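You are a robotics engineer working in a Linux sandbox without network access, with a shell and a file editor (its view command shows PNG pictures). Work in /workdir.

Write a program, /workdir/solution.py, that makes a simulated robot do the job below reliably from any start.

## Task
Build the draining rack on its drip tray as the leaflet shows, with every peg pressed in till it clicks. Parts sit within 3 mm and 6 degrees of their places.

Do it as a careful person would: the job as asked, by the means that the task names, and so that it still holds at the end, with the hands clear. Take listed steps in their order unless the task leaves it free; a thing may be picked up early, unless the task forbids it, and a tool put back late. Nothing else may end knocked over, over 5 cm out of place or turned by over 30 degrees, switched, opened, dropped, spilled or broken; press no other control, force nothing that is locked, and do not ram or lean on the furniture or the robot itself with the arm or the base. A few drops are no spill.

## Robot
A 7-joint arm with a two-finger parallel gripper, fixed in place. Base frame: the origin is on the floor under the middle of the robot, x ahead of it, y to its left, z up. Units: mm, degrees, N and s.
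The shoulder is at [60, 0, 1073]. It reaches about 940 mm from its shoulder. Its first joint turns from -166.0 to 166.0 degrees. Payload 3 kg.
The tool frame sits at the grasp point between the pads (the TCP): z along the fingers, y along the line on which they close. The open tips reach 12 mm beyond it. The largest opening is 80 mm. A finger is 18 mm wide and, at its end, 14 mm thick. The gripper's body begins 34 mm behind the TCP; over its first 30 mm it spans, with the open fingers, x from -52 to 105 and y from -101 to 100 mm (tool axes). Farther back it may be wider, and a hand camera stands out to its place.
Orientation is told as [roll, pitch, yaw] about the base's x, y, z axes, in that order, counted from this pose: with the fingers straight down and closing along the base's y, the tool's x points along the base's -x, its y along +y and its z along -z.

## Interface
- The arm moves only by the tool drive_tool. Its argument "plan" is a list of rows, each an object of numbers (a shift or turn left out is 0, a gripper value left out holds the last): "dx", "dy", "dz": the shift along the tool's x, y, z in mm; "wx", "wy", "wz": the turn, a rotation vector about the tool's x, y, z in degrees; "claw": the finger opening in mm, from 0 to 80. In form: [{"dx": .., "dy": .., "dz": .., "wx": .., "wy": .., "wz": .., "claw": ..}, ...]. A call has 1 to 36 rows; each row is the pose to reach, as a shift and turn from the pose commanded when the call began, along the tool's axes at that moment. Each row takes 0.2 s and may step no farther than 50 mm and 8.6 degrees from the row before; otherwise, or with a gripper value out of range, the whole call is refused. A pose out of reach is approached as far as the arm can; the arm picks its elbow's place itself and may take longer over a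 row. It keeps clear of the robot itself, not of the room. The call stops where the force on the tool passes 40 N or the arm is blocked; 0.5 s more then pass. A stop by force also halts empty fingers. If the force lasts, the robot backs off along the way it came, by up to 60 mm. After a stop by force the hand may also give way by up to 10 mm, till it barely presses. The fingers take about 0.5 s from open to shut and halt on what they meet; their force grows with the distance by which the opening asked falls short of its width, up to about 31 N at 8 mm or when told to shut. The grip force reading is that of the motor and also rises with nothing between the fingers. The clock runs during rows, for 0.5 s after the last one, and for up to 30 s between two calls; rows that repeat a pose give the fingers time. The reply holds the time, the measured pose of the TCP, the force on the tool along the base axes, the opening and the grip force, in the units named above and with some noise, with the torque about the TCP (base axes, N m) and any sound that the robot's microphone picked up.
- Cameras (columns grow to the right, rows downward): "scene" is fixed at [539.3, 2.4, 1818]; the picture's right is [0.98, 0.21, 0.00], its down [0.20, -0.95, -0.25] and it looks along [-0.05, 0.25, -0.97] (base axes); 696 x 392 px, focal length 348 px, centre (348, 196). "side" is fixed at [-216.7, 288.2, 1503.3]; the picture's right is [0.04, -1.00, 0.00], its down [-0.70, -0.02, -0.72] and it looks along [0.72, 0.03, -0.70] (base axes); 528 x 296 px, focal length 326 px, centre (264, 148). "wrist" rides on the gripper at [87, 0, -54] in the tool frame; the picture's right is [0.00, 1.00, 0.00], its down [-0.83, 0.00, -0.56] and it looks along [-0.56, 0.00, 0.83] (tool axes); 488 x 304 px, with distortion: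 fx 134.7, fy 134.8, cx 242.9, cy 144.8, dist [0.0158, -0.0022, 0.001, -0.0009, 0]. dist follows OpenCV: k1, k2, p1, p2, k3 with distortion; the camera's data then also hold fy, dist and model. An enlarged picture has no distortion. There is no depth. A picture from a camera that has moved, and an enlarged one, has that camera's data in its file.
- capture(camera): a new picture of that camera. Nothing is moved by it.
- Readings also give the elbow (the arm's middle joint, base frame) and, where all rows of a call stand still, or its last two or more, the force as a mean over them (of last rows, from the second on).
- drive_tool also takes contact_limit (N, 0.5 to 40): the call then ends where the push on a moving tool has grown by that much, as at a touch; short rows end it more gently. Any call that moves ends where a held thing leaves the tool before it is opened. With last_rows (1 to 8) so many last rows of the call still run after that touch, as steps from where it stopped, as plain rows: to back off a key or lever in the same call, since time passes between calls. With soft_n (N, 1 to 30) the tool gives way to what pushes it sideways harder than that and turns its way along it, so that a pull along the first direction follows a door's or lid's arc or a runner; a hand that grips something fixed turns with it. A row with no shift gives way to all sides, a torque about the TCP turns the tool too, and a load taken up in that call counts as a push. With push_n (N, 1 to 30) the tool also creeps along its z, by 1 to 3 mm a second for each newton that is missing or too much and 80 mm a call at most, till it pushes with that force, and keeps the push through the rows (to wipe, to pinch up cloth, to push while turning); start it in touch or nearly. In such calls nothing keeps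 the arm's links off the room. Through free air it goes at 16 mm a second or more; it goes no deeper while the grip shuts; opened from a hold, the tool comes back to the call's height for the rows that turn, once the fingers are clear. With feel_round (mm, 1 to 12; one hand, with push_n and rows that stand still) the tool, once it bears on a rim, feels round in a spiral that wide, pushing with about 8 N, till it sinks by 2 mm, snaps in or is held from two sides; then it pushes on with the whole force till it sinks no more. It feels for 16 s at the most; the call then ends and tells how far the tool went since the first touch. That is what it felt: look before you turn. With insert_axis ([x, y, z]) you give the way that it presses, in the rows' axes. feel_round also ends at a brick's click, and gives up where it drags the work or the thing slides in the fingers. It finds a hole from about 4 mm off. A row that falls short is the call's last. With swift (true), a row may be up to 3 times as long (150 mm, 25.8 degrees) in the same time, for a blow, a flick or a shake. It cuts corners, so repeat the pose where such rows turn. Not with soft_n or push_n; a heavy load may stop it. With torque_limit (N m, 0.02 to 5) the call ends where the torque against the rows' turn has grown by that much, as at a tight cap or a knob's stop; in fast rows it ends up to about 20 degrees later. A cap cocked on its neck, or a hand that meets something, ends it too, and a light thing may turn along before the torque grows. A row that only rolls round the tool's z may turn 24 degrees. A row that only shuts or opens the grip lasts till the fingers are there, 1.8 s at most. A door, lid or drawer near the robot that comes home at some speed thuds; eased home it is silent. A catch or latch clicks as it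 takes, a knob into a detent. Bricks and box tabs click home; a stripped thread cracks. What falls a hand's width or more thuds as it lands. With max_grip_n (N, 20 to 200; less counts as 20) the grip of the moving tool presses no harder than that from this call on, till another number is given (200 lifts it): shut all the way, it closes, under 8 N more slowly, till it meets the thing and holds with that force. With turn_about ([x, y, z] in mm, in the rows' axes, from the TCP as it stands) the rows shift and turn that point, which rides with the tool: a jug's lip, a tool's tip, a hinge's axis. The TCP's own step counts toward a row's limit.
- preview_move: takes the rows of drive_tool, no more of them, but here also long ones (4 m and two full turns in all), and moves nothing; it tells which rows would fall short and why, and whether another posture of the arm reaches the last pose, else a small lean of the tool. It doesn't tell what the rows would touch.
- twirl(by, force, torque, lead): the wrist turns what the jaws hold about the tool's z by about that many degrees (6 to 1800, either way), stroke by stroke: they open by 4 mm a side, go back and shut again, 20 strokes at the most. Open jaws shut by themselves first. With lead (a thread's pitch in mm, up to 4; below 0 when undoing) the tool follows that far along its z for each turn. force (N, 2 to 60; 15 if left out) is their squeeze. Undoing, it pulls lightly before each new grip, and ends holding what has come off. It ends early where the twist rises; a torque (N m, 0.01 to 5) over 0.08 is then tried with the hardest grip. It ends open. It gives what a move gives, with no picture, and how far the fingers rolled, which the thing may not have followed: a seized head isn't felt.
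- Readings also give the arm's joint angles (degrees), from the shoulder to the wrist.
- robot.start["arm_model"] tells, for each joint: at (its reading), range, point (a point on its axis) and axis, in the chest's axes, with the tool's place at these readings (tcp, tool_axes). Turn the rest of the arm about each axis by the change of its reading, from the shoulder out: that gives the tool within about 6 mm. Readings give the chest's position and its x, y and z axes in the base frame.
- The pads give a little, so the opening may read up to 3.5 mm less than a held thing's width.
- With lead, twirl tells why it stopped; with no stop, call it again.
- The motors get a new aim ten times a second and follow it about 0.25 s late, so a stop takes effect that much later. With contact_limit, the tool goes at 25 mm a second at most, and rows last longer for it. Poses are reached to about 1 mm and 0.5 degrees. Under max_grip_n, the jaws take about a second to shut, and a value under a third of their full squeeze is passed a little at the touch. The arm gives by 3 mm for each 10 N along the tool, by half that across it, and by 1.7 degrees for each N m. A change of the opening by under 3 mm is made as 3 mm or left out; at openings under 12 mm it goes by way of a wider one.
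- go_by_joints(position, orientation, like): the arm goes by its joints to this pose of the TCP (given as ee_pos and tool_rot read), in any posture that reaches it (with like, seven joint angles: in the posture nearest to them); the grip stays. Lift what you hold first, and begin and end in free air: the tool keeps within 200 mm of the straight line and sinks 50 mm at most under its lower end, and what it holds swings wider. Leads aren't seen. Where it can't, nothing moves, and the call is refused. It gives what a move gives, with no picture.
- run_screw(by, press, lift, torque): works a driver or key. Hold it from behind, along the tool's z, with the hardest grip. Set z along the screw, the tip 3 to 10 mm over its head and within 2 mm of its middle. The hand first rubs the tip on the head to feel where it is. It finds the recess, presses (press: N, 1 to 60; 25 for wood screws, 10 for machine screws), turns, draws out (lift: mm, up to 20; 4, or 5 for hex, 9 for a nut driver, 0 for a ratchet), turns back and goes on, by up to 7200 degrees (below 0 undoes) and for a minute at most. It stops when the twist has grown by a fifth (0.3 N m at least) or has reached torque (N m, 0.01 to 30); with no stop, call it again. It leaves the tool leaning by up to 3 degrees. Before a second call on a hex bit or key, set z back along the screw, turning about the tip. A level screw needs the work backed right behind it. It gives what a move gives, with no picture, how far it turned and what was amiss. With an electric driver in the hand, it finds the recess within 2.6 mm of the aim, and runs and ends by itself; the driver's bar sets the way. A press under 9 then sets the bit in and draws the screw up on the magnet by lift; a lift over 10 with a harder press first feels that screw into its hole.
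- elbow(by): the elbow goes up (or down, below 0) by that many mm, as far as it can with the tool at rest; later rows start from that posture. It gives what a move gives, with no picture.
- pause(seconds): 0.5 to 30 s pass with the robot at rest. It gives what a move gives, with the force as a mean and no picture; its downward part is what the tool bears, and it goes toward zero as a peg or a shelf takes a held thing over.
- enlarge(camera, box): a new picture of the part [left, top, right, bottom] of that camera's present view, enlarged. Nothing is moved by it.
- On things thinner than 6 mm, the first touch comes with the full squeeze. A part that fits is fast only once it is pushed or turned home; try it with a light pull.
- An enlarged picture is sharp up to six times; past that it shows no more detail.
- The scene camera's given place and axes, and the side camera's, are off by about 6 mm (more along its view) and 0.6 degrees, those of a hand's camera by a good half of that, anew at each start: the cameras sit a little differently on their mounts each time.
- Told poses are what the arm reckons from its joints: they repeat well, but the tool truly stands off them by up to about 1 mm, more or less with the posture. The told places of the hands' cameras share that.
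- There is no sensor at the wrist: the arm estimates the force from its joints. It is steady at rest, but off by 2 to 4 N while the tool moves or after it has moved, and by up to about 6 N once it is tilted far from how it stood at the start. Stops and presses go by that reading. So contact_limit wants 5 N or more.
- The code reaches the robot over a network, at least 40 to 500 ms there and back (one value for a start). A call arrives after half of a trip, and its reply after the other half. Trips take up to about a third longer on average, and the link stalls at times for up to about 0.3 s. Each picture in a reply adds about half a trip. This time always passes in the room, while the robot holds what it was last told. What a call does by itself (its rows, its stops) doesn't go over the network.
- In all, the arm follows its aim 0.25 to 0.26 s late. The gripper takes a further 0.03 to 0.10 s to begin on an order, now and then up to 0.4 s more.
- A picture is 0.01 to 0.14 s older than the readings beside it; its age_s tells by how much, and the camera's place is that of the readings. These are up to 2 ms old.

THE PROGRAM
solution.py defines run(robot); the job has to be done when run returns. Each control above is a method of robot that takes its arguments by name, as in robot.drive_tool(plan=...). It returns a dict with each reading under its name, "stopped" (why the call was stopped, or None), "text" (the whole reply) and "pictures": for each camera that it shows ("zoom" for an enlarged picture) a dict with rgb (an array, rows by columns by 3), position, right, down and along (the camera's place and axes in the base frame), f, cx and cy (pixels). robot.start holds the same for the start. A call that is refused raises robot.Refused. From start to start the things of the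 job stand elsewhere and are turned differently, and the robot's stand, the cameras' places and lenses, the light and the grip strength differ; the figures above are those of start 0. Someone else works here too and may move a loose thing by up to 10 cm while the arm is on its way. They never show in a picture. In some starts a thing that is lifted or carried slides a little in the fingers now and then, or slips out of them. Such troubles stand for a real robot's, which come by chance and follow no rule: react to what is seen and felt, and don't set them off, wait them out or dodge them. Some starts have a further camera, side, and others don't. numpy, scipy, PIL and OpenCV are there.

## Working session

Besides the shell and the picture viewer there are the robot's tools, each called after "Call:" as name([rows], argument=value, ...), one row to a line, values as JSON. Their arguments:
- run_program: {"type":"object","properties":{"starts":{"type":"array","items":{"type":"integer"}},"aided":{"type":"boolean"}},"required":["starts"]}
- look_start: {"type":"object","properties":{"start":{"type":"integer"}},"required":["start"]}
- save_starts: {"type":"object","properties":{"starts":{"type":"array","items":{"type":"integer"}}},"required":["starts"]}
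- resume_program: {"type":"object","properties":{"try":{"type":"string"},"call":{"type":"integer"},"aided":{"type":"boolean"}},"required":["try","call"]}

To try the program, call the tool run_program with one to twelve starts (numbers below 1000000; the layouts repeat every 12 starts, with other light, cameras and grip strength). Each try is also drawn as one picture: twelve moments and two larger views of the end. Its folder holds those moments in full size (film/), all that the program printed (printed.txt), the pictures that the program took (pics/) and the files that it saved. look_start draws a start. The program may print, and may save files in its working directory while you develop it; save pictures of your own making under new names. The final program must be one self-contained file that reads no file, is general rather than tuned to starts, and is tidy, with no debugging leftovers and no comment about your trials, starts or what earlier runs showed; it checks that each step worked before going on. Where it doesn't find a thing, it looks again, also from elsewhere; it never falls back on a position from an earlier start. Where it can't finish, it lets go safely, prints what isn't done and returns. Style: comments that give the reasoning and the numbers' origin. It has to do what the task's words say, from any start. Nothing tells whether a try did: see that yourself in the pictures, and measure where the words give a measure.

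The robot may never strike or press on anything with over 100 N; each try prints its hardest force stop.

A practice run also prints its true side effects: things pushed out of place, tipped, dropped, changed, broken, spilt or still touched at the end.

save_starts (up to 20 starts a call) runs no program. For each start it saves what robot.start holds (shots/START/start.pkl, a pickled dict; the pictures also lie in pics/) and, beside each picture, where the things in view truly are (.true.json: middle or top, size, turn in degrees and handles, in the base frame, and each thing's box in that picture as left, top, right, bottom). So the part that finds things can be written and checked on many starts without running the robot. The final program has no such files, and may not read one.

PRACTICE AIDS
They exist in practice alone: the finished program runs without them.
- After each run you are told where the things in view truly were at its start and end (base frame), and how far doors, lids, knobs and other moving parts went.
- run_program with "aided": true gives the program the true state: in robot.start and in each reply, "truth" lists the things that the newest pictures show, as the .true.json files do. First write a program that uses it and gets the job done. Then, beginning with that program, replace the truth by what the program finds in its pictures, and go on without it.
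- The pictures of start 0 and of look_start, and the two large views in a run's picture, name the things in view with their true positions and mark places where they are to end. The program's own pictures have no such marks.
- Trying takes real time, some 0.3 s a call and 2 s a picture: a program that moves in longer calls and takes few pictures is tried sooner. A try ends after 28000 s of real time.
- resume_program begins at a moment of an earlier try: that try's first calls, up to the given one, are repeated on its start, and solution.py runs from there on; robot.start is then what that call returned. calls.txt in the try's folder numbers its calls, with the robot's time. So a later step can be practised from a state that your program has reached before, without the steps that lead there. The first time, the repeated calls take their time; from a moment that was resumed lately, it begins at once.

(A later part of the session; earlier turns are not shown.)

```bash
cd /workdir && cat src/p4_vision.py
```

```text
# --------------------------------------------------------------------------------------------- vision

# Each material is a line in the plane of log(red / green) and log(green / blue), from glare to deep
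# shade, with the tray taken as white. They were read off wrist pictures under varied light.
MATERIALS = {
    "board": [(0.09, 0.00), (0.24, 0.20)],
    "table": [(-0.17, 0.12), (-0.13, 0.03), (-0.05, -0.02)],
    "dark": [(0.00, 0.00), (0.00, -0.08)],  # all that is grey; of that only the dark counts
    "green": [(-0.40, 0.13), (-0.90, 0.22)],
    "pale wood": [(0.01, 0.10), (0.10, 0.22), (0.20, 0.29), (0.32, 0.52)],
    "red wood": [(0.27, 0.27), (0.40, 0.42), (0.50, 0.60)],
}


def sigmoid(x):
    return 0.5 + 0.5 * np.tanh(x / 2)


def sample(image, pixels):
    """The image's values at a two-dimensional array of pixel places."""
    pixels = pixels.astype(np.float32)
    return cv2.remap(image, pixels[..., 0], pixels[..., 1], cv2.INTER_LINEAR, borderMode=cv2.BORDER_REPLICATE)


class Camera:
    """What is learnt about a camera: how it truly sits against its told pose, and its colour cast."""

    def __init__(self):
        self.mount, self.white = pose(), np.full(3, 215.0)


class View:
    """An enlarged, so undistorted, picture; for the wrist camera with the tool's pose and opening."""

    def __init__(self, picture, camera, tool=None, opening=None):
        self.rgb = picture["rgb"].astype(np.float32)
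        self.size = np.array(self.rgb.shape[1::-1])
        self.f, self.centre = picture["f"], np.array([picture["cx"], picture["cy"]]) - 0.5
        self.told = frame([picture["right"], picture["down"], picture["along"]], picture["position"])
        self.camera, self.tool, self.opening = camera, tool, opening
        self.depths, self.likeness = None, {}

    @property
    def pose(self):
        return self.told @ self.camera.mount

    def project(self, points):
        """Pixels of points in the camera's frame."""
        return self.centre + self.f * points[..., :2] / np.maximum(points[..., 2:], 1)

    def cells(self, points, border=0):
        """The row and column of each point, and whether it lies in the picture."""
        pixels = self.project(points)
        inside = ((pixels >= border) & (pixels <= self.size - 1 - border)).all(-1) & (points[..., 2] > 10)
        pixels = np.clip(pixels + 0.5, 0, self.size - 1).astype(int)
        return (pixels[..., 1], pixels[..., 0]), inside

    def cover(self, parts=()):
        """Notes for each pixel how far off the hand or one of these parts is there."""
        body = HAND.skin(3)
        hand = np.vstack([both_fingers(FINGER.skin(1.5), self.opening), body[body[:, 0] < 30]])
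        points = np.vstack([apply(self.tool, hand)] + [apply(p.pose, p.kind.shape.skin(1.5)) for p in parts])
        points = apply(inv(self.pose), points)
        cells, inside = self.cells(points)
        depths = np.full(self.rgb.shape[:2], np.inf, np.float32)
        np.minimum.at(depths, (cells[0][inside], cells[1][inside]), points[inside, 2])
        size = 2 * int(self.f / 110) + 3  # closes the gaps between the points, from 100 mm on
        self.depths = cv2.erode(depths, np.ones((size, size), np.uint8))

    def like(self, colour):
        """How much each pixel looks like this material, from 0 to 1."""
        if not self.likeness:
            white = self.camera.white
            logs = np.log(cv2.GaussianBlur(self.rgb, (0, 0), 0.8) * (white[1] / white).astype(np.float32) + 4)
            tint = (logs[..., 0] - logs[..., 1]) + 1j * (logs[..., 1] - logs[..., 2])
            gaps = {}
            for name, line in MATERIALS.items():
                line = [complex(*point) for point in line]
                gaps[name] = np.min([abs(tint - a - (b - a) * np.clip(((tint - a) / (b - a)).real, 0, 1))
                                     for a, b in zip(line, line[1:])], axis=0)
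            for name, gap in gaps.items():
                rival = np.min([g for other, g in gaps.items() if other != name], axis=0)
                self.likeness[name] = sigmoid((rival - gap) / 0.02).astype(np.float32)
            self.likeness["dark"] *= sigmoid((np.log(0.5 * white[1]) - logs[..., 1]) / 0.12)
            washed_out = sigmoid((self.rgb[..., :2].min(2) - 247) / 2)  # glare leaves pale wood no colour
            self.likeness["pale wood"] = np.maximum(self.likeness["pale wood"], 0.6 * washed_out)
        return self.likeness[colour]


def outline(view, shape, T):
    """Points about 3 pixels apart on the visible edges of a shape at the pose T in the camera's frame.

    Gives the points in the shape's frame, their outward normals in the picture and their inner colours.
    """
    eye = inv(T)[:3, 3]
    loops = [(corners, colour, False) for corners, colour in zip(shape.pieces, shape.colours)]
    loops += [(corners, colour, True) for corners, facing, colour in shape.marks
              if angle(facing, (eye - corners[0]) / norm(eye - corners[0])) < 78]
    body = np.zeros(view.rgb.shape[:2], np.uint8)
    found = [(np.zeros((0, 3)), np.zeros((0, 2)), np.zeros(0, object), np.zeros(0, bool))]
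    for corners, colour, is_mark in loops:
        seen = apply(T, corners)
        if seen[:, 2].min() < 5:
            continue
        pixels = view.project(seen)
        a = cv2.convexHull(pixels.astype(np.float32), returnPoints=False)[:, 0]
        if not is_mark:
            cv2.fillConvexPoly(body, np.round(pixels[a] * 16).astype(np.int32), 1, shift=4)
        b = np.roll(a, -1)
        sides = pixels[b] - pixels[a]
        lengths = norm(sides, axis=1) + 1e-9
        ends = np.cumsum(lengths)
        along = np.arange(1.5, ends[-1], 3)
        i = np.searchsorted(ends, along)
        near, far = (ends[i] - along) / seen[a[i], 2], (along - ends[i] + lengths[i]) / seen[b[i], 2]
        points = corners[a[i]] + (corners[b[i]] - corners[a[i]]) * (far / (near + far))[:, None]
        normals = sides[i, ::-1] * (1, -1) / lengths[i, None]
        found.append((points, normals, np.full(len(i), colour, object), np.full(len(i), is_mark)))
    points, normals, colours, marked = (np.concatenate(column) for column in zip(*found))
    seen = apply(T, points)
    cells, keep = view.cells(seen, border=5)
    beyond, _ = view.cells(seen + np.c_[normals, np.zeros(len(seen))] * seen[:, 2:] * 2.5 / view.f)
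    keep &= marked | (body[beyond] == 0)  # where two pieces meet there is no edge
    if view.depths is not None:
        keep &= view.depths[cells] > seen[:, 2] - 6
    return points[keep], normals[keep], colours[keep]


def edges(view, pixels, normals, colours, reach):
    """The four best edges within reach along each normal: their offsets in pixels and their strengths."""
    steps = np.arange(-int(reach) - 3, int(reach) + 3.1, 0.5)
    lines = pixels[:, None] + steps[:, None] * normals[:, None]
    sideways = (normals[:, ::-1] * (1, -1))[:, None]
    profile = sum(sample(view.rgb, lines + k * sideways) for k in (-1, 0, 1)) / 3
    slope = 2 * gaussian_filter1d(profile, 1.8, axis=1, order=1)
    steep = norm(slope, axis=2)
    strength = np.tanh(norm(slope / (profile + 25), axis=2) / 0.08)
    for colour in set(colours) - {None}:  # an edge counts more where the part's own colour ends
        mine = colours == colour
        ending = -2 * gaussian_filter1d(sample(view.like(colour), lines[mine]), 3, axis=1, order=1)
        strength[mine] *= 0.4 + 0.6 * np.tanh(np.maximum(ending, -0.03) / 0.1)
    before, after = np.roll(steep, 1, 1), np.roll(steep, -1, 1)
    strength *= (steep >= before) & (steep > after) & (abs(steps) <= reach)
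    offsets = steps + np.clip(0.25 * (before - after) / (before - 2 * steep + after - 1e-6), -0.5, 0.5)
    best = np.argsort(-strength, axis=1)[:, :4]
    return np.take_along_axis(offsets, best, 1), np.take_along_axis(strength, best, 1)


@dataclass
class Match:
    values: np.ndarray
    support: float  # the share of the visible outline that lies on an edge of the picture
    length: int     # points on the visible outline
    detail: float   # as support, but ends and notches, which alone fix some value, count as much as long sides


def fit(scene, doubt, reaches):
    """Finds the values that lay outlines on the pictures' edges.

    scene(values) lists (view, shape, pose in that camera's frame). doubt is how far each value may be
    expected to lie from 0, and reaches how far edges are sought in each round, in mm.
    """
    doubt = np.array(doubt, float)
    values = np.zeros(len(doubt))
    for reach in reaches:
        varied = [scene(values + step) for step in 0.01 * np.eye(len(values))]
        found = []
        for k, (view, shape, T) in enumerate(scene(values)):
            points, normals, colours = outline(view, shape, T)
            if len(points) < 5:
                continue
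            seen = apply(T, points)
            pixels, scale = view.project(seen), view.f / np.median(seen[:, 2])
            slopes = [np.sum((view.project(apply(other[k][2], points)) - pixels) * normals, 1) / 0.01
                      for other in varied]
            span = np.clip(reach * scale, 2.5, 40)
            found.append((np.transpose(slopes), *edges(view, pixels, normals, colours, span),
                          np.full(len(points), span), np.full(len(points), max(1.0, 0.6 * scale))))
        if not found:
            return Match(values, 0.0, 0, 0.0)
        slopes, offsets, strengths, spans, slack = (np.concatenate(column) for column in zip(*found))
        step, rows = np.zeros(len(values)), np.arange(len(slopes))
        for share in (0.8, 0.6, 0.45, 0.35, 0.3, 0.3):  # each point trusts the strong edge near the fit so far
            misses = offsets - (slopes @ step)[:, None]
            weights = strengths / (1 + (misses / (share * spans[:, None])) ** 2) ** 2
            choice = weights.argmax(1)
            weighted = slopes.T * weights[rows, choice] / 4  # neighbours err alike: taken as 2 pixels each
            step = np.linalg.solve(weighted @ slopes + np.diag(doubt ** -2),
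                                   weighted @ offsets[rows, choice] - values / doubt ** 2)
        values = values + step
    misses = offsets - (slopes @ step)[:, None]
    hits = np.max(np.minimum(1, strengths / 0.3) * (abs(misses) < slack[:, None]), axis=1)
    leverage = np.sum(slopes @ inv(slopes.T @ slopes + np.diag(doubt ** -2)) * slopes, 1)
    return Match(values, hits.mean(), len(hits), np.average(hits, weights=leverage + 1e-9))


def freedom(T, shifts, turns):
    """Six steps for nudged(): these shifts along T's axes and these turns about them."""
    return block_diag(T[:3, :3].T * np.array(shifts)[:, None], T[:3, :3].T * np.array(turns)[:, None])


def looseness(kind, T, size):
    """Steps that each move the part's outline by about size; a long part slides more easily lengthwise."""
    half = np.vstack(kind.shape.pieces).max(0)
    radii = np.sqrt(np.sum(half ** 2) - half ** 2)
    return freedom(T, size * np.maximum(1, half / 35), np.minimum(2 * size, np.degrees(size / radii)))


def fit_pose(views, shape, guess, steps, reaches=(4, 2.5, 1.5, 1)):
    """Fits a pose that may differ from the guess by about one of each of the steps."""
    steps = steps[steps.any(1)]
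    cameras, count = [inv(view.pose) for view in views], len(steps)
    # The arm's told poses are up to 1 mm off, so each of several views may shift a little on its own.
    play = 0.4 * (len(views) > 1)

    def scene(values):
        T = nudged(guess, values[:count] @ steps)
        shifts = pose(play * values[count:].reshape(-1, 2) @ (X, Y))
        return [(view, shape, shift @ camera @ T) for view, camera, shift in zip(views, cameras, shifts)]

    match = fit(scene, np.ones(count + 2 * len(views)), reaches)
    return nudged(guess, match.values[:count] @ steps), match


def contrast(views, shape, T, tries, gap):
    """For poses near T: how unlike the picture is gap mm inside and outside the outline, from 0 to 1."""
    total, count = np.zeros(len(tries)), 40  # what shows only a short piece of outline counts for less
    for view in views:
        camera = inv(view.pose)
        points, normals, colours = outline(view, shape, camera @ T)
        if len(points) < 5:
            continue
        every = len(points) // 120 + 1
        points, normals, colours = points[::every], normals[::every], colours[::every]
        seen = apply(camera @ tries, points)
        pixels = view.project(seen)
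        across = normals * np.clip(gap * view.f / np.median(seen[..., 2]), 1.5, 15)
        inner, outer = sample(view.rgb, pixels - across), sample(view.rgb, pixels + across)
        strength = np.tanh(norm((inner - outer) / ((inner + outer) / 2 + 25), axis=2) / 0.4)
        for colour in set(colours) - {None}:
            mine, like = colours == colour, view.like(colour)
            ending = sample(like, (pixels - across)[:, mine]) - sample(like, (pixels + across)[:, mine])
            strength[:, mine] = 0.3 * strength[:, mine] + 0.7 * ending
        total, count = total + every * strength.sum(1), count + every * len(points)
    return total / count


def grope(views, shape, T, steps):
    """Homes in on a pose from several steps off, by ever closer random tries. Gives it with its contrast."""
    rng = np.random.default_rng(0)
    for size in (1.5, 1.2, 1, 0.8, 0.6, 0.4, 0.25):
        moves = rng.normal(0, size, (250, len(steps))) @ steps
        scores = contrast(views, shape, T, nudged(T, moves), 3.5 * size)
        T = nudged(T, moves[np.argsort(-scores)[:8]].mean(0))
    return T, contrast(views, shape, T, T[None], 1.5)[0]


def shown(views, colour, points):
    """The colour's likeness summed over the views at these points, and how many views see each one."""
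    total = count = 0
    for view in views:
        cells, inside = view.cells(apply(inv(view.pose).astype(np.float32), points.astype(np.float32)))
        inside &= view.depths[cells] > 1e6  # what a known thing may account for is left out
        total, count = total + view.like(colour)[cells] * inside, count + inside
    return total, count


def evidence(views, kind, poses):
    """How much more of its colours the views show on the part than round it, for a stack of poses."""
    score = 0
    for colour, on, off in kind.probes:
        total, count = shown(views, colour, apply(poses, np.vstack([on, off])))
        share = (total + 0.05) / (count + 0.25)  # a point that no view sees counts as 0.2
        score = score + share[:, :len(on)].mean(1) - 0.6 * share[:, len(on):].mean(1)
    return score / len(kind.probes)


def candidates(views, kind, room, near=None):
    """Poses in which the views may show such a part, each with its contrast, the likeliest first."""
    grid = np.mgrid[-620:720:6, -260:300:6, :1]
    spots = grid.reshape(3, -1).T.astype(float)
    spots[:, 2] = room.solid[room.cells(spots)]
    wanted = True if near is None else norm(apply(room.tray, spots)[:, :2] - near[:2], axis=1) < 160
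    colour, on, _ = kind.probes[0]
    middle, skin = pose(-on.mean(0)), spread(kind.shape.skin(3), 60)
    found = []
    for rest, _ in kind.rests:
        turned = rest @ middle
        places = spots - kind.shape.lowest(turned) * Z
        total, seen = shown(views, colour, apply(room.tray, places))
        share = (total / (seen + 0.5)).reshape(grid.shape[1:3])
        # No part is over 55 wide: a wider patch of its colour is furniture. Thin lines are colour fringes.
        share = cv2.morphologyEx(share, cv2.MORPH_TOPHAT, np.ones((11, 11), np.uint8))
        share = cv2.GaussianBlur(share, (0, 0), 1).ravel() * wanted
        best = np.argsort(-share)[:700]
        best = best[share[best] > 0.15]
        if not len(best):
            continue
        yaws = [0] if kind.is_round and abs(rest[2, 2]) > 0.9 else np.arange(0, 360, 7)
        poses = room.tray @ (pose(places[best, None], np.multiply.outer(yaws, Z)) @ turned).reshape(-1, 4, 4)
        poses = raised(poses, -room.lift(poses, skin))
        scores = np.concatenate([evidence(views, kind, part) for part in np.array_split(poses, len(yaws) // 8 + 1)])
        for _ in range(4):
            if scores.max() > 0.15:
                T = poses[scores.argmax()]
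                scores[norm((poses - T)[:, :3, 3], axis=1) < 30] = 0
                T, score = grope(views, kind.shape, T, looseness(kind, T, 3.5))
                if -8 < room.lift(T, skin) < 8:  # it neither floats nor sinks
                    found.append((T, score))
    return sorted(found, key=lambda item: -item[1])


def lookalikes(kind, T):
    """Poses that look much like T: a bar rolled onto another face, the divider with its fins turned."""
    if kind is DIVIDER:
        return T @ about(Z, (0, 30, 60))
    return T[None] if kind.is_round else T @ about(X, (0, 90, 180, 270))


def laid_flat(kind, T, room):
    """The nearest pose in which the part rests flat on the table, the board or the tray's floor."""
    ups = np.array([(rest @ symmetry)[2, :3] for rest, _ in kind.rests for symmetry in kind.symmetries])
    up = T[:3, :3] @ ups[np.argmax(ups @ T[2, :3])]
    flat = nudged(T, np.r_[0, 0, 0, swing(up, Z)])
    gaps = room.tray[2, 3] + np.array([TABLE_Z, BOARD_Z, 0]) - kind.shape.lowest(flat)
    return raised(flat, gaps[abs(gaps).argmin()])


def measure(views, kind, guess, room):
    """The exact pose of a loose part from close views, and how well it matches."""
    shape, skin = kind.shape, kind.shape.skin(4)
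    groped, _ = grope(views, shape, guess, looseness(kind, guess, 2.5))
    fits = [fit_pose(views, shape, T, looseness(kind, T, 2)) for T in lookalikes(kind, groped)]
    # A pose that floats or sinks by more than the pictures' error is unlikely.
    scores = [match.support - np.clip(abs(room.lift(T, skin)) - 3, 0, 8) / 40 for T, match in fits]
    # Pictures tell tilt and height least well. So a pose that rests flat wins if it fits about as well.
    for T in (*lookalikes(kind, guess), fits[np.argmax(scores)][0]):
        flat = laid_flat(kind, T, room)
        flat, _ = grope(views, shape, flat, looseness(kind, flat, 2.5) * (1, 1, 0, 0, 0, 1))
        fits.append(fit_pose(views, shape, flat, np.diag((2, 2, 0.3, 0, 0, 2)), (2.5, 1.5, 1)))
        scores.append(fits[-1][1].support + 0.06)
    T, match = fits[np.argmax(scores)]
    sunk = -room.lift(T, skin)
    return raised(T, sunk * (0 < sunk < 3)), match


def measure_hold(view, kind, expected):
    """The pose of a part in the fingers, where it can only slide and turn flat between the pads."""
    x, y, z = view.tool[:3, :3].T
    lever = np.cross(np.radians(y), (expected - view.tool)[:3, 3])
    slips = np.array([np.r_[x, 0, 0, 0], np.r_[z, 0, 0, 0], np.r_[lever, y]])
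    play = np.array([np.r_[0.3 * y, 0, 0, 0], np.r_[0, 0, 0, 0.3 * x], np.r_[0, 0, 0, 0.3 * z],
                     np.r_[0, 0, 0, expected[:3, 2] * 3 * (kind is DIVIDER)]])
    down = -(x[2] * slips[0] + z[2] * slips[1])

    def best_of(starts, freedom):
        fits = [fit_pose([view], kind.shape, nudged(expected, start), np.vstack([freedom, play]), (3, 2, 1.5, 1))
                for start in starts]
        scores = [match.detail - 0.05 * start.any() - norm(turn_of(T @ inv(expected))) / 100
                  for start, (T, match) in zip(starts, fits)]
        return max(scores), fits[np.argmax(scores)]

    # Sliding straight down is by far the likeliest. One picture can be read in several ways, so a
    # part that has also turned must fit clearly better.
    score, best = best_of(np.outer(range(0, 28, 3), down), np.vstack([0.5 * slips, 0.7 * down]))
    if score < 0.65:
        others = np.array(list(itertools.product((-4, 0, 4), (-5, 0, 5, 10, 15), (-12, -6, 0, 6, 12))))
        other_score, other = best_of(others @ slips, 2 * slips)
        if other_score > score + 0.1:
            return other
    return best


def measure_miss(view, kind, held, seat, carrier):
    """For a peg that stands on the rim of its hole: its pose, and its seat, as one and the same picture shows them.

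    The touch tells the foot's height, which a picture from one side can't.
    """
    foot, rim = (apply(T, np.array([[0, 0, kind.shape.lowest(UPRIGHT)]]))[0] for T in (held, raised(seat, kind.entry)))
    ray = foot - view.pose[:3, 3]
    held = pose(ray * (rim[2] - 0.5 - foot[2]) / ray[2]) @ held
    tilts = [np.r_[np.cross(np.radians(axis), held[:3, 3] - foot), axis] for axis in (X, Y)]
    held, _ = fit_pose([view], kind.shape, held, np.vstack([np.diag((1.5, 1.5, 0.2, 0, 0, 0)), tilts]), (2.5, 1.5, 1))
    shape, T = carrier
    seen, match = fit_pose([view], shape, T, np.diag((1.0, 1, 0, 0, 0, 0.3)), (2.5, 1.5, 1))
    return held, seen @ inv(T) @ seat if match.support > 0.5 else seat


def crispness(view, T):
    """How sharply the shading steps across the end of a plate peg at T that points to the camera."""
    eye = (inv(T) @ view.pose)[:3, 3]
    radii, heights = np.transpose([(1.5, -40), *FOOT, (6, -35)])
    along = np.linspace(0, 3, 61)
    radii, heights = (np.interp(along, range(4), values) for values in (radii, heights * -np.sign(eye[2])))
    turns = np.arctan2(eye[1], eye[0]) + np.radians(np.arange(-52, 53, 3))[:, None]
    points = np.stack(np.broadcast_arrays(radii * np.cos(turns), radii * np.sin(turns), heights), -1)
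    shade = np.log(sample(view.rgb, view.project(apply(inv(view.pose) @ T, points))).mean(2) + 10)
    slopes = np.diff(shade.reshape(5, 7, -1).mean(1))
    return norm(slopes - gaussian_filter1d(slopes, 5, axis=1)) / (norm(slopes) + 0.03)


def match_tray(view, around, span, cell, margin, yaws, heights):
    """Slides a plan of the tray and its surroundings over the picture, as seen from above.

    Tries each yaw and floor height within span of the point around. Gives the likeness and the pose.
    """
    (u0, u1), (v0, v1) = TRAY_AREA
    corner = np.array([u0 - margin[0], v0 - margin[1]])
    v, u = np.mgrid[corner[1]:v1 + margin[1]:cell, corner[0]:u1 + margin[0]:cell]
    plan = np.full(u.shape + (2,), (-0.14, -0.15), np.float32)  # redness and brightness against the tray's
    plan[HeightMap.within(u, v, BOARD_AREA)] = 0.21, -0.7
    plan[HeightMap.within(u, v, TRAY_AREA)] = 0, 0
    green = np.round((FITTINGS.skin(3)[:, :2] - corner) / cell).astype(int)
    plan[green[:, 1], green[:, 0]] = -0.4, -0.6
    plan[np.hypot(u - RING[0], v - RING[1]) < 27] = 0, 0
    logs = np.log(cv2.GaussianBlur(view.rgb, (0, 0), 1) + 4)
    channels = [logs[..., 0] - logs[..., 1], np.ascontiguousarray(logs[..., 1])]
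    rows, columns = (n + 2 * int(span / cell) for n in u.shape)
    grid = np.stack([*np.mgrid[:rows, :columns][::-1], np.zeros((rows, columns))], -1) * cell
    grid[..., :2] += corner - int(span / cell) * cell
    best = (-1, None)
    for yaw, height in itertools.product(yaws, heights):
        T = pose((*around[:2], height), yaw * Z)
        pixels = view.project(apply(inv(view.pose) @ raised(T, RIM_Z), grid))
        likeness = sum(weight * cv2.matchTemplate(sample(channel, pixels), plan[..., k].copy(), cv2.TM_CCOEFF_NORMED)
                       for k, (channel, weight) in enumerate(zip(channels, (0.7, 0.3))))
        _, peak, _, where = cv2.minMaxLoc(likeness)
        if peak > best[0]:
            best = (peak, T @ pose((*((np.array(where) - int(span / cell)) * cell), 0)))
    return best


def pad_edges(opening):
    """Two sharp edges of each black pad, on the camera's side: its tip and its back."""
    lines = both_fingers(np.array([(9, 2.5, 9.4), (9, 7.5, 9.4), (9, 9.2, 0), (9, 9.2, 8)]), opening)
    return Shape([], None, [(line, X, None) for line in lines.reshape(4, 2, 3)])


def calibrate(views, pad_views, tray):
    """Fits the tray's pose and the wrist camera's mount together; the pads tie the camera to the tool."""
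    pads = [(view, pad_edges(view.opening)) for view in pad_views]
    camera = views[0].camera
    for stage, reaches in ((views, (10, 8, 6, 4, 3)), (None, (5, 3, 2, 1.5, 1, 1))):
        mount = camera.mount

        def scene(values):
            undo = inv(mount @ pose(values[:3], values[3:6]))
            T = nudged(tray, np.r_[values[6:9], 0, 0, values[9]])
            return ([(view, FITTINGS, undo @ inv(view.told) @ T) for view in views]
                    + [(view, shape, undo @ inv(view.told) @ view.tool) for view, shape in pads if not stage])

        match = fit(scene, (3, 3, 5, 0.5, 0.5, 0.5, 10, 10, 15, 3), reaches)
        camera.mount = mount @ pose(match.values[:3], match.values[3:6])
        tray = nudged(tray, np.r_[match.values[6:9], 0, 0, match.values[9]])
    return tray, match


def tray_white(views, tray):
    """The colour of the bare tray, leaving out what is overexposed."""
    floor = apply(tray, np.mgrid[-60:61:6, -80:81:6, :1].reshape(3, -1).T)
    colours = []
    for view in views:
        cells, inside = view.cells(apply(inv(view.pose), floor))
        colours.append(view.rgb[cells][inside])
    colours = np.vstack(colours)
    limit = max(245, np.percentile(colours.max(1), 10))
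    return np.median(colours[colours.max(1) <= limit], axis=0)


def is_there(views, shape, T, match):
    """True fits rest on edges for over 0.7 of the outline and have a contrast over 0.55; false ones far less."""
    return match.length > 25 and match.support > 0.62 and contrast(views, shape, T, T[None], 1.5)[0] > 0.3
```

Call:
run_program(starts=[1205,2404,2406,2409,2400,2401,2405,2408], aided=true)

```text
start 1205: the program ran to its end; ended at 772 s after 604 calls; force stops 0; side effects: none; picture: runs/016_start1205/film.png
truly, at the start (base frame, mm): short bearer middle [342.0, 250.0, 758.0], turned 143.0 degrees; short bearer middle [251.0, 499.0, 758.0], turned 45.0 degrees; peg rail middle [197.0, 520.0, 758.0], turned 46.0 degrees; peg rail middle [122.0, 624.0, 743.0], turned -136.0 degrees; cutlery pot middle [827.0, 90.0, 790.0], turned -90.0 degrees; cutlery divider middle [801.0, -51.0, 749.0], turned -147.0 degrees; plate peg middle [537.0, 85.0, 785.0], turned -45.0 degrees; plate peg middle [576.0, 124.0, 785.0], turned -45.0 degrees; plate peg middle [615.0, 163.0, 785.0], turned -45.0 degrees; plate peg middle [654.0, 202.0, 785.0], turned -45.0 degrees; plate peg middle [573.0, 49.0, 785.0], turned -45.0 degrees; plate peg middle [612.0, 88.0, 785.0], turned -45.0 degrees; plate peg middle [651.0, 127.0, 785.0], turned -45.0 degrees; plate peg middle [689.0, 166.0, 785.0], turned -45.0 degrees; tall glass peg middle [693.0, 240.0, 810.0], turned -45.0 degrees; tall glass peg middle [728.0, 205.0, 810.0], turned -45.0 degrees
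truly, at the end (base frame, mm): short bearer middle [493.0, 307.0, 765.0], turned 45.0 degrees; short bearer middle [363.0, 437.0, 765.0], turned 45.0 degrees; peg rail middle [458.0, 402.0, 777.0], turned 135.0 degrees; peg rail middle [399.0, 342.0, 777.0], turned -45.0 degrees; cutlery pot middle [581.0, 280.0, 797.0], turned -82.0 degrees; cutlery divider middle [581.0, 279.0, 810.0], turned 44.0 degrees; plate peg middle [414.0, 446.0, 815.0], turned 21.0 degrees; plate peg middle [473.0, 387.0, 815.0], turned -58.0 degrees; plate peg middle [354.0, 387.0, 816.0], turned 15.0 degrees; plate peg middle [414.0, 328.0, 815.0], turned 70.0 degrees; plate peg middle [443.0, 417.0, 815.0], turned 11.0 degrees; plate peg middle [503.0, 357.0, 815.0], turned -53.0 degrees; plate peg middle [384.0, 357.0, 815.0], turned 30.0 degrees; plate peg middle [444.0, 298.0, 815.0], turned -45.0 degrees; tall glass peg middle [495.0, 227.0, 817.0], turned -19.0 degrees; tall glass peg middle [529.0, 192.0, 817.0], turned -62.0 degrees
bearer: it slipped out of the fingers
bearer: it slipped out of the fingers
bearer: it slipped out of the fingers
rail: it slipped out of the fingers
The rack is built.

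start 2404: the program ran to its end; ended at 834 s after 552 calls; force stops 0; side effects: none; picture: runs/016_start2404/film.png
truly, at the start (base frame, mm): short bearer middle [356.0, 687.0, 758.0], turned 50.0 degrees; short bearer middle [359.0, 470.0, 758.0], turned 42.0 degrees; peg rail middle [368.0, 552.0, 758.0], turned 45.0 degrees; peg rail middle [329.0, 590.0, 758.0], turned 45.0 degrees; cutlery pot middle [947.0, 103.0, 790.0], turned 141.0 degrees; cutlery divider middle [863.0, 75.0, 799.0], turned -102.0 degrees; plate peg middle [679.0, 85.0, 785.0], turned -45.0 degrees; plate peg middle [718.0, 124.0, 785.0], turned -45.0 degrees; plate peg middle [757.0, 163.0, 785.0], turned -45.0 degrees; plate peg middle [796.0, 202.0, 785.0], turned -45.0 degrees; plate peg middle [714.0, 49.0, 785.0], turned -45.0 degrees; plate peg middle [753.0, 88.0, 785.0], turned -45.0 degrees; plate peg middle [792.0, 127.0, 785.0], turned -45.0 degrees; plate peg middle [831.0, 166.0, 785.0], turned -45.0 degrees; tall glass peg middle [834.0, 240.0, 810.0], turned -45.0 degrees; tall glass peg middle [870.0, 205.0, 810.0], turned -45.0 degrees
truly, at the end (base frame, mm): short bearer middle [505.0, 436.0, 765.0], turned 45.0 degrees; short bearer middle [635.0, 306.0, 765.0], turned 45.0 degrees; peg rail middle [601.0, 401.0, 777.0], turned -45.0 degrees; peg rail middle [541.0, 342.0, 777.0], turned -45.0 degrees; cutlery pot middle [724.0, 281.0, 797.0], turned 74.0 degrees; cutlery divider middle [724.0, 281.0, 810.0], turned -43.0 degrees; plate peg middle [556.0, 446.0, 815.0], turned -7.0 degrees; plate peg middle [615.0, 386.0, 815.0], turned 20.0 degrees; plate peg middle [496.0, 387.0, 815.0], turned -11.0 degrees; plate peg middle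 [556.0, 327.0, 815.0], turned -45.0 degrees; plate peg middle [586.0, 416.0, 815.0], turned -79.0 degrees; plate peg middle [645.0, 357.0, 815.0], turned -45.0 degrees; plate peg middle [526.0, 357.0, 815.0], turned -54.0 degrees; plate peg middle [585.0, 297.0, 815.0], turned -134.0 degrees; tall glass peg middle [637.0, 226.0, 817.0], turned -47.0 degrees; tall glass peg middle [671.0, 193.0, 817.0], turned 1.0 degrees
bearer: it slipped out of the fingers
rail: it is no longer where it was
The rack is built.

start 2406: the program ran to its end; ended at 704 s after 496 calls; force stops 0; side effects: none; picture: runs/016_start2406/film.png
truly, at the start (base frame, mm): short bearer middle [391.0, 323.0, 758.0], turned -39.0 degrees; short bearer middle [357.0, 534.0, 758.0], turned 45.0 degrees; peg rail middle [332.0, 587.0, 758.0], turned 45.0 degrees; peg rail middle [262.0, 619.0, 758.0], turned 65.0 degrees; cutlery pot middle [921.0, 120.0, 790.0], turned -43.0 degrees; cutlery divider middle [739.0, -28.0, 799.0], turned 57.0 degrees; plate peg middle [643.0, 120.0, 785.0], turned -45.0 degrees; plate peg middle [682.0, 159.0, 785.0], turned -45.0 degrees; plate peg middle [721.0, 198.0, 785.0], turned -45.0 degrees; plate peg middle [760.0, 237.0, 785.0], turned -45.0 degrees; plate peg middle [679.0, 85.0, 785.0], turned -45.0 degrees; plate peg middle [718.0, 124.0, 785.0], turned -45.0 degrees; plate peg middle [757.0, 163.0, 785.0], turned -45.0 degrees; plate peg middle [796.0, 202.0, 785.0], turned -45.0 degrees; tall glass peg middle [799.0, 276.0, 810.0], turned -45.0 degrees; tall glass peg middle [834.0, 240.0, 810.0], turned -45.0 degrees
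truly, at the end (base frame, mm): short bearer middle [599.0, 342.0, 765.0], turned 45.0 degrees; short bearer middle [469.0, 472.0, 765.0], turned 45.0 degrees; peg rail middle [564.0, 437.0, 777.0], turned -45.0 degrees; peg rail middle [504.0, 377.0, 777.0], turned -45.0 degrees; cutlery pot middle [688.0, 315.0, 797.0], turned 14.0 degrees; cutlery divider middle [688.0, 314.0, 810.0], turned 45.0 degrees; plate peg middle [520.0, 482.0, 815.0], turned -11.0 degrees; plate peg middle [579.0, 422.0, 815.0], turned 16.0 degrees; plate peg middle [460.0, 422.0, 815.0], turned -1.0 degrees; plate peg middle [519.0, 362.0, 815.0], turned 41.0 degrees; plate peg middle [550.0, 452.0, 815.0], turned -38.0 degrees; plate peg middle [609.0, 393.0, 815.0], turned -55.0 degrees; plate peg middle [489.0, 392.0, 815.0], turned 17.0 degrees; plate peg middle [549.0, 333.0, 815.0], turned -45.0 degrees; tall glass peg middle [601.0, 262.0, 817.0], turned -19.0 degrees; tall glass peg middle [636.0, 228.0, 817.0], turned -63.0 degrees
rail: it slipped out of the fingers
rail: the arm did not get there
The rack is built.

start 2409: the program ran to its end; ended at 857 s after 604 calls; force stops 0; side effects: none; picture: runs/016_start2409/film.png
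truly, at the start (base frame, mm): short bearer middle [395.0, 313.0, 758.0], turned -42.0 degrees; short bearer middle [237.0, 558.0, 758.0], turned 51.0 degrees; peg rail middle [368.0, 552.0, 758.0], turned 45.0 degrees; peg rail middle [329.0, 590.0, 758.0], turned 45.0 degrees; cutlery pot middle [932.0, 62.0, 790.0], turned 120.0 degrees; cutlery divider middle [738.0, -1.0, 799.0], turned -154.0 degrees; plate peg middle [679.0, 85.0, 785.0], turned -45.0 degrees; plate peg middle [718.0, 124.0, 785.0], turned -45.0 degrees; plate peg middle [757.0, 163.0, 785.0], turned -45.0 degrees; plate peg middle [796.0, 202.0, 785.0], turned -45.0 degrees; plate peg middle [714.0, 49.0, 785.0], turned -45.0 degrees; plate peg middle [753.0, 88.0, 785.0], turned -45.0 degrees; plate peg middle [792.0, 127.0, 785.0], turned -45.0 degrees; plate peg middle [831.0, 166.0, 785.0], turned -45.0 degrees; tall glass peg middle [834.0, 240.0, 810.0], turned -45.0 degrees; tall glass peg middle [870.0, 205.0, 810.0], turned -45.0 degrees
truly, at the end (base frame, mm): short bearer middle [635.0, 306.0, 765.0], turned 45.0 degrees; short bearer middle [505.0, 436.0, 765.0], turned 45.0 degrees; peg rail middle [600.0, 401.0, 777.0], turned -45.0 degrees; peg rail middle [541.0, 341.0, 777.0], turned -45.0 degrees; cutlery pot middle [723.0, 281.0, 797.0], turned 175.0 degrees; cutlery divider middle [723.0, 281.0, 810.0], turned -134.0 degrees; plate peg middle [555.0, 445.0, 815.0], turned 8.0 degrees; plate peg middle [615.0, 386.0, 815.0], turned 51.0 degrees; plate peg middle [496.0, 386.0, 815.0], turned 2.0 degrees; plate peg middle [556.0, 327.0, 815.0], turned -45.0 degrees; plate peg middle [585.0, 416.0, 815.0], turned 16.0 degrees; plate peg middle [644.0, 357.0, 815.0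], turned -80.0 degrees; plate peg middle [526.0, 356.0, 815.0], turned -83.0 degrees; plate peg middle [586.0, 297.0, 815.0], turned 18.0 degrees; tall glass peg middle [637.0, 226.0, 817.0], turned -47.0 degrees; tall glass peg middle [672.0, 192.0, 817.0], turned 1.0 degrees
rail: it slipped out of the fingers
plate peg: its hole was not found
plate peg: its hole was not found
The rack is built.

start 2400: the program ran to its end; ended at 676 s after 520 calls; force stops 0; side effects: none; picture: runs/016_start2400/film.png
truly, at the start (base frame, mm): short bearer middle [463.0, 209.0, 758.0], turned -41.0 degrees; short bearer middle [412.0, 467.0, 758.0], turned -129.0 degrees; peg rail middle [332.0, 516.0, 758.0], turned 45.0 degrees; peg rail middle [227.0, 596.0, 740.0], turned 45.0 degrees; cutlery pot middle [573.0, 44.0, 790.0], turned 45.0 degrees; cutlery divider middle [855.0, -1.0, 799.0], turned -140.0 degrees; plate peg middle [643.0, 49.0, 785.0], turned -45.0 degrees; plate peg middle [682.0, 88.0, 785.0], turned -45.0 degrees; plate peg middle [721.0, 127.0, 785.0], turned -45.0 degrees; plate peg middle [760.0, 166.0, 785.0], turned -45.0 degrees; plate peg middle [679.0, 14.0, 785.0], turned -45.0 degrees; plate peg middle [718.0, 53.0, 785.0], turned -45.0 degrees; plate peg middle [757.0, 92.0, 785.0], turned -45.0 degrees; plate peg middle [796.0, 131.0, 785.0], turned -45.0 degrees; tall glass peg middle [799.0, 205.0, 810.0], turned -45.0 degrees; tall glass peg middle [834.0, 170.0, 810.0], turned -45.0 degrees
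truly, at the end (base frame, mm): short bearer middle [599.0, 270.0, 765.0], turned 45.0 degrees; short bearer middle [469.0, 400.0, 765.0], turned -135.0 degrees; peg rail middle [564.0, 365.0, 777.0], turned -45.0 degrees; peg rail middle [504.0, 305.0, 777.0], turned -45.0 degrees; cutlery pot middle [688.0, 246.0, 797.0], turned 55.0 degrees; cutlery divider middle [687.0, 246.0, 810.0], turned -136.0 degrees; plate peg middle [520.0, 410.0, 815.0], turned -4.0 degrees; plate peg middle [579.0, 350.0, 815.0], turned 54.0 degrees; plate peg middle [460.0, 349.0, 815.0], turned -11.0 degrees; plate peg middle [519.0, 290.0, 815.0], turned 31.0 degrees; plate peg middle [549.0, 380.0, 815.0], turned -75.0 degrees; plate peg middle [608.0, 321.0, 815.0], turned -78.0 degrees; plate peg middle [490.0, 320.0, 815.0], turned 24.0 degrees; plate peg middle [549.0, 260.0, 815.0], turned -41.0 degrees; tall glass peg middle [602.0, 191.0, 817.0], turned -30.0 degrees; tall glass peg middle [636.0, 157.0, 817.0], turned -57.0 degrees
bearer: it is no longer where it was
The rack is built.

start 2401: the program ran to its end; ended at 799 s after 557 calls; force stops 1, the hardest at 40 N; side effects: none; picture: runs/016_start2401/film.png
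truly, at the start (base frame, mm): short bearer middle [325.0, 566.0, 758.0], turned 45.0 degrees; short bearer middle [286.0, 605.0, 758.0], turned 45.0 degrees; peg rail middle [262.0, 658.0, 758.0], turned 45.0 degrees; peg rail middle [145.0, 665.0, 758.0], turned -107.0 degrees; cutlery pot middle [873.0, 253.0, 790.0], turned 102.0 degrees; cutlery divider middle [711.0, 166.0, 799.0], turned 122.0 degrees; plate peg middle [573.0, 191.0, 785.0], turned -45.0 degrees; plate peg middle [612.0, 230.0, 785.0], turned -45.0 degrees; plate peg middle [651.0, 269.0, 785.0], turned -45.0 degrees; plate peg middle [689.0, 308.0, 785.0], turned -45.0 degrees; plate peg middle [608.0, 156.0, 785.0], turned -45.0 degrees; plate peg middle [647.0, 194.0, 785.0], turned -45.0 degrees; plate peg middle [686.0, 233.0, 785.0], turned -45.0 degrees; plate peg middle [725.0, 272.0, 785.0], turned -45.0 degrees; tall glass peg middle [728.0, 346.0, 810.0], turned -45.0 degrees; tall glass peg middle [764.0, 311.0, 810.0], turned -45.0 degrees
truly, at the end (base frame, mm): short bearer middle [529.0, 412.0, 765.0], turned 45.0 degrees; short bearer middle [399.0, 542.0, 765.0], turned 45.0 degrees; peg rail middle [494.0, 507.0, 777.0], turned 135.0 degrees; peg rail middle [435.0, 448.0, 777.0], turned -45.0 degrees; cutlery pot middle [617.0, 387.0, 797.0], turned 100.0 degrees; cutlery divider middle [616.0, 387.0, 810.0], turned 133.0 degrees; plate peg middle [450.0, 552.0, 815.0], turned -6.0 degrees; plate peg middle [509.0, 492.0, 815.0], turned 45.0 degrees; plate peg middle [391.0, 492.0, 815.0], turned 6.0 degrees; plate peg middle [450.0, 433.0, 815.0], turned 33.0 degrees; plate peg middle [480.0, 522.0, 815.0], turned 15.0 degrees; plate peg middle [539.0, 462.0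, 815.0], turned 11.0 degrees; plate peg middle [420.0, 463.0, 815.0], turned 39.0 degrees; plate peg middle [480.0, 403.0, 815.0], turned -6.0 degrees; tall glass peg middle [531.0, 333.0, 817.0], turned -26.0 degrees; tall glass peg middle [565.0, 298.0, 817.0], turned -70.0 degrees
plate peg: it has slid too far in the fingers
The rack is built.

start 2405: the program ran to its end; ended at 879 s after 547 calls; force stops 0; side effects: none; picture: runs/016_start2405/film.png
truly, at the start (base frame, mm): short bearer middle [342.0, 250.0, 758.0], turned 143.0 degrees; short bearer middle [251.0, 499.0, 758.0], turned 45.0 degrees; peg rail middle [197.0, 520.0, 758.0], turned 46.0 degrees; peg rail middle [122.0, 624.0, 743.0], turned -136.0 degrees; cutlery pot middle [827.0, 90.0, 790.0], turned -90.0 degrees; cutlery divider middle [801.0, -51.0, 749.0], turned -147.0 degrees; plate peg middle [537.0, 85.0, 785.0], turned -45.0 degrees; plate peg middle [576.0, 124.0, 785.0], turned -45.0 degrees; plate peg middle [615.0, 163.0, 785.0], turned -45.0 degrees; plate peg middle [654.0, 202.0, 785.0], turned -45.0 degrees; plate peg middle [573.0, 49.0, 785.0], turned -45.0 degrees; plate peg middle [612.0, 88.0, 785.0], turned -45.0 degrees; plate peg middle [651.0, 127.0, 785.0], turned -45.0 degrees; plate peg middle [689.0, 166.0, 785.0], turned -45.0 degrees; tall glass peg middle [693.0, 240.0, 810.0], turned -45.0 degrees; tall glass peg middle [728.0, 205.0, 810.0], turned -45.0 degrees
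truly, at the end (base frame, mm): short bearer middle [494.0, 306.0, 765.0], turned -135.0 degrees; short bearer middle [363.0, 436.0, 765.0], turned 45.0 degrees; peg rail middle [458.0, 401.0, 777.0], turned 135.0 degrees; peg rail middle [399.0, 341.0, 777.0], turned -45.0 degrees; cutlery pot middle [582.0, 280.0, 797.0], turned -80.0 degrees; cutlery divider middle [581.0, 279.0, 810.0], turned 46.0 degrees; plate peg middle [414.0, 446.0, 815.0], turned -9.0 degrees; plate peg middle [473.0, 386.0, 815.0], turned 17.0 degrees; plate peg middle [354.0, 385.0, 816.0], turned -1.0 degrees; plate peg middle [414.0, 326.0, 816.0], turned -48.0 degrees; plate peg middle [444.0, 416.0, 815.0], turned 12.0 degrees; plate peg middle [503.0, 357.0, 815.0], turned -53.0 degrees; plate peg middle [384.0, 356.0, 816.0], turned 33.0 degrees; plate peg middle [443.0, 296.0, 815.0], turned -135.0 degrees; tall glass peg middle [495.0, 226.0, 817.0], turned -19.0 degrees; tall glass peg middle [529.0, 192.0, 817.0], turned -62.0 degrees
rail: there is no way to take it
rail: there is no way to take it
rail: there is no way to take it
rail: there is no way to take it
The rack is built.

start 2408: the program ran to its end; ended at 700 s after 502 calls; force stops 0; side effects: none; picture: runs/016_start2408/film.png
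truly, at the start (base frame, mm): short bearer middle [431.0, 530.0, 758.0], turned 45.0 degrees; short bearer middle [456.0, 308.0, 758.0], turned -32.0 degrees; peg rail middle [368.0, 622.0, 758.0], turned 45.0 degrees; peg rail middle [277.0, 614.0, 758.0], turned -136.0 degrees; cutlery pot middle [853.0, 163.0, 790.0], turned -14.0 degrees; cutlery divider middle [768.0, 75.0, 799.0], turned 116.0 degrees; plate peg middle [679.0, 156.0, 785.0], turned -45.0 degrees; plate peg middle [718.0, 194.0, 785.0], turned -45.0 degrees; plate peg middle [757.0, 233.0, 785.0], turned -45.0 degrees; plate peg middle [796.0, 272.0, 785.0], turned -45.0 degrees; plate peg middle [714.0, 120.0, 785.0], turned -45.0 degrees; plate peg middle [753.0, 159.0, 785.0], turned -45.0 degrees; plate peg middle [792.0, 198.0, 785.0], turned -45.0 degrees; plate peg middle [831.0, 237.0, 785.0], turned -45.0 degrees; tall glass peg middle [834.0, 311.0, 810.0], turned -45.0 degrees; tall glass peg middle [870.0, 276.0, 810.0], turned -45.0 degrees
truly, at the end (base frame, mm): short bearer middle [504.0, 508.0, 765.0], turned 45.0 degrees; short bearer middle [634.0, 378.0, 765.0], turned 45.0 degrees; peg rail middle [599.0, 473.0, 777.0], turned -45.0 degrees; peg rail middle [540.0, 413.0, 777.0], turned 135.0 degrees; cutlery pot middle [723.0, 351.0, 797.0], turned -10.0 degrees; cutlery divider middle [722.0, 351.0, 810.0], turned 133.0 degrees; plate peg middle [555.0, 517.0, 815.0], turned -14.0 degrees; plate peg middle [614.0, 458.0, 815.0], turned 28.0 degrees; plate peg middle [496.0, 458.0, 815.0], turned -19.0 degrees; plate peg middle [555.0, 399.0, 815.0], turned 39.0 degrees; plate peg middle [585.0, 488.0, 815.0], turned -43.0 degrees; plate peg middle [644.0, 428.0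, 815.0], turned -29.0 degrees; plate peg middle [526.0, 428.0, 815.0], turned -60.0 degrees; plate peg middle [585.0, 369.0, 815.0], turned -61.0 degrees; tall glass peg middle [637.0, 298.0, 817.0], turned -20.0 degrees; tall glass peg middle [671.0, 264.0, 817.0], turned -4.0 degrees
The rack is built.
```

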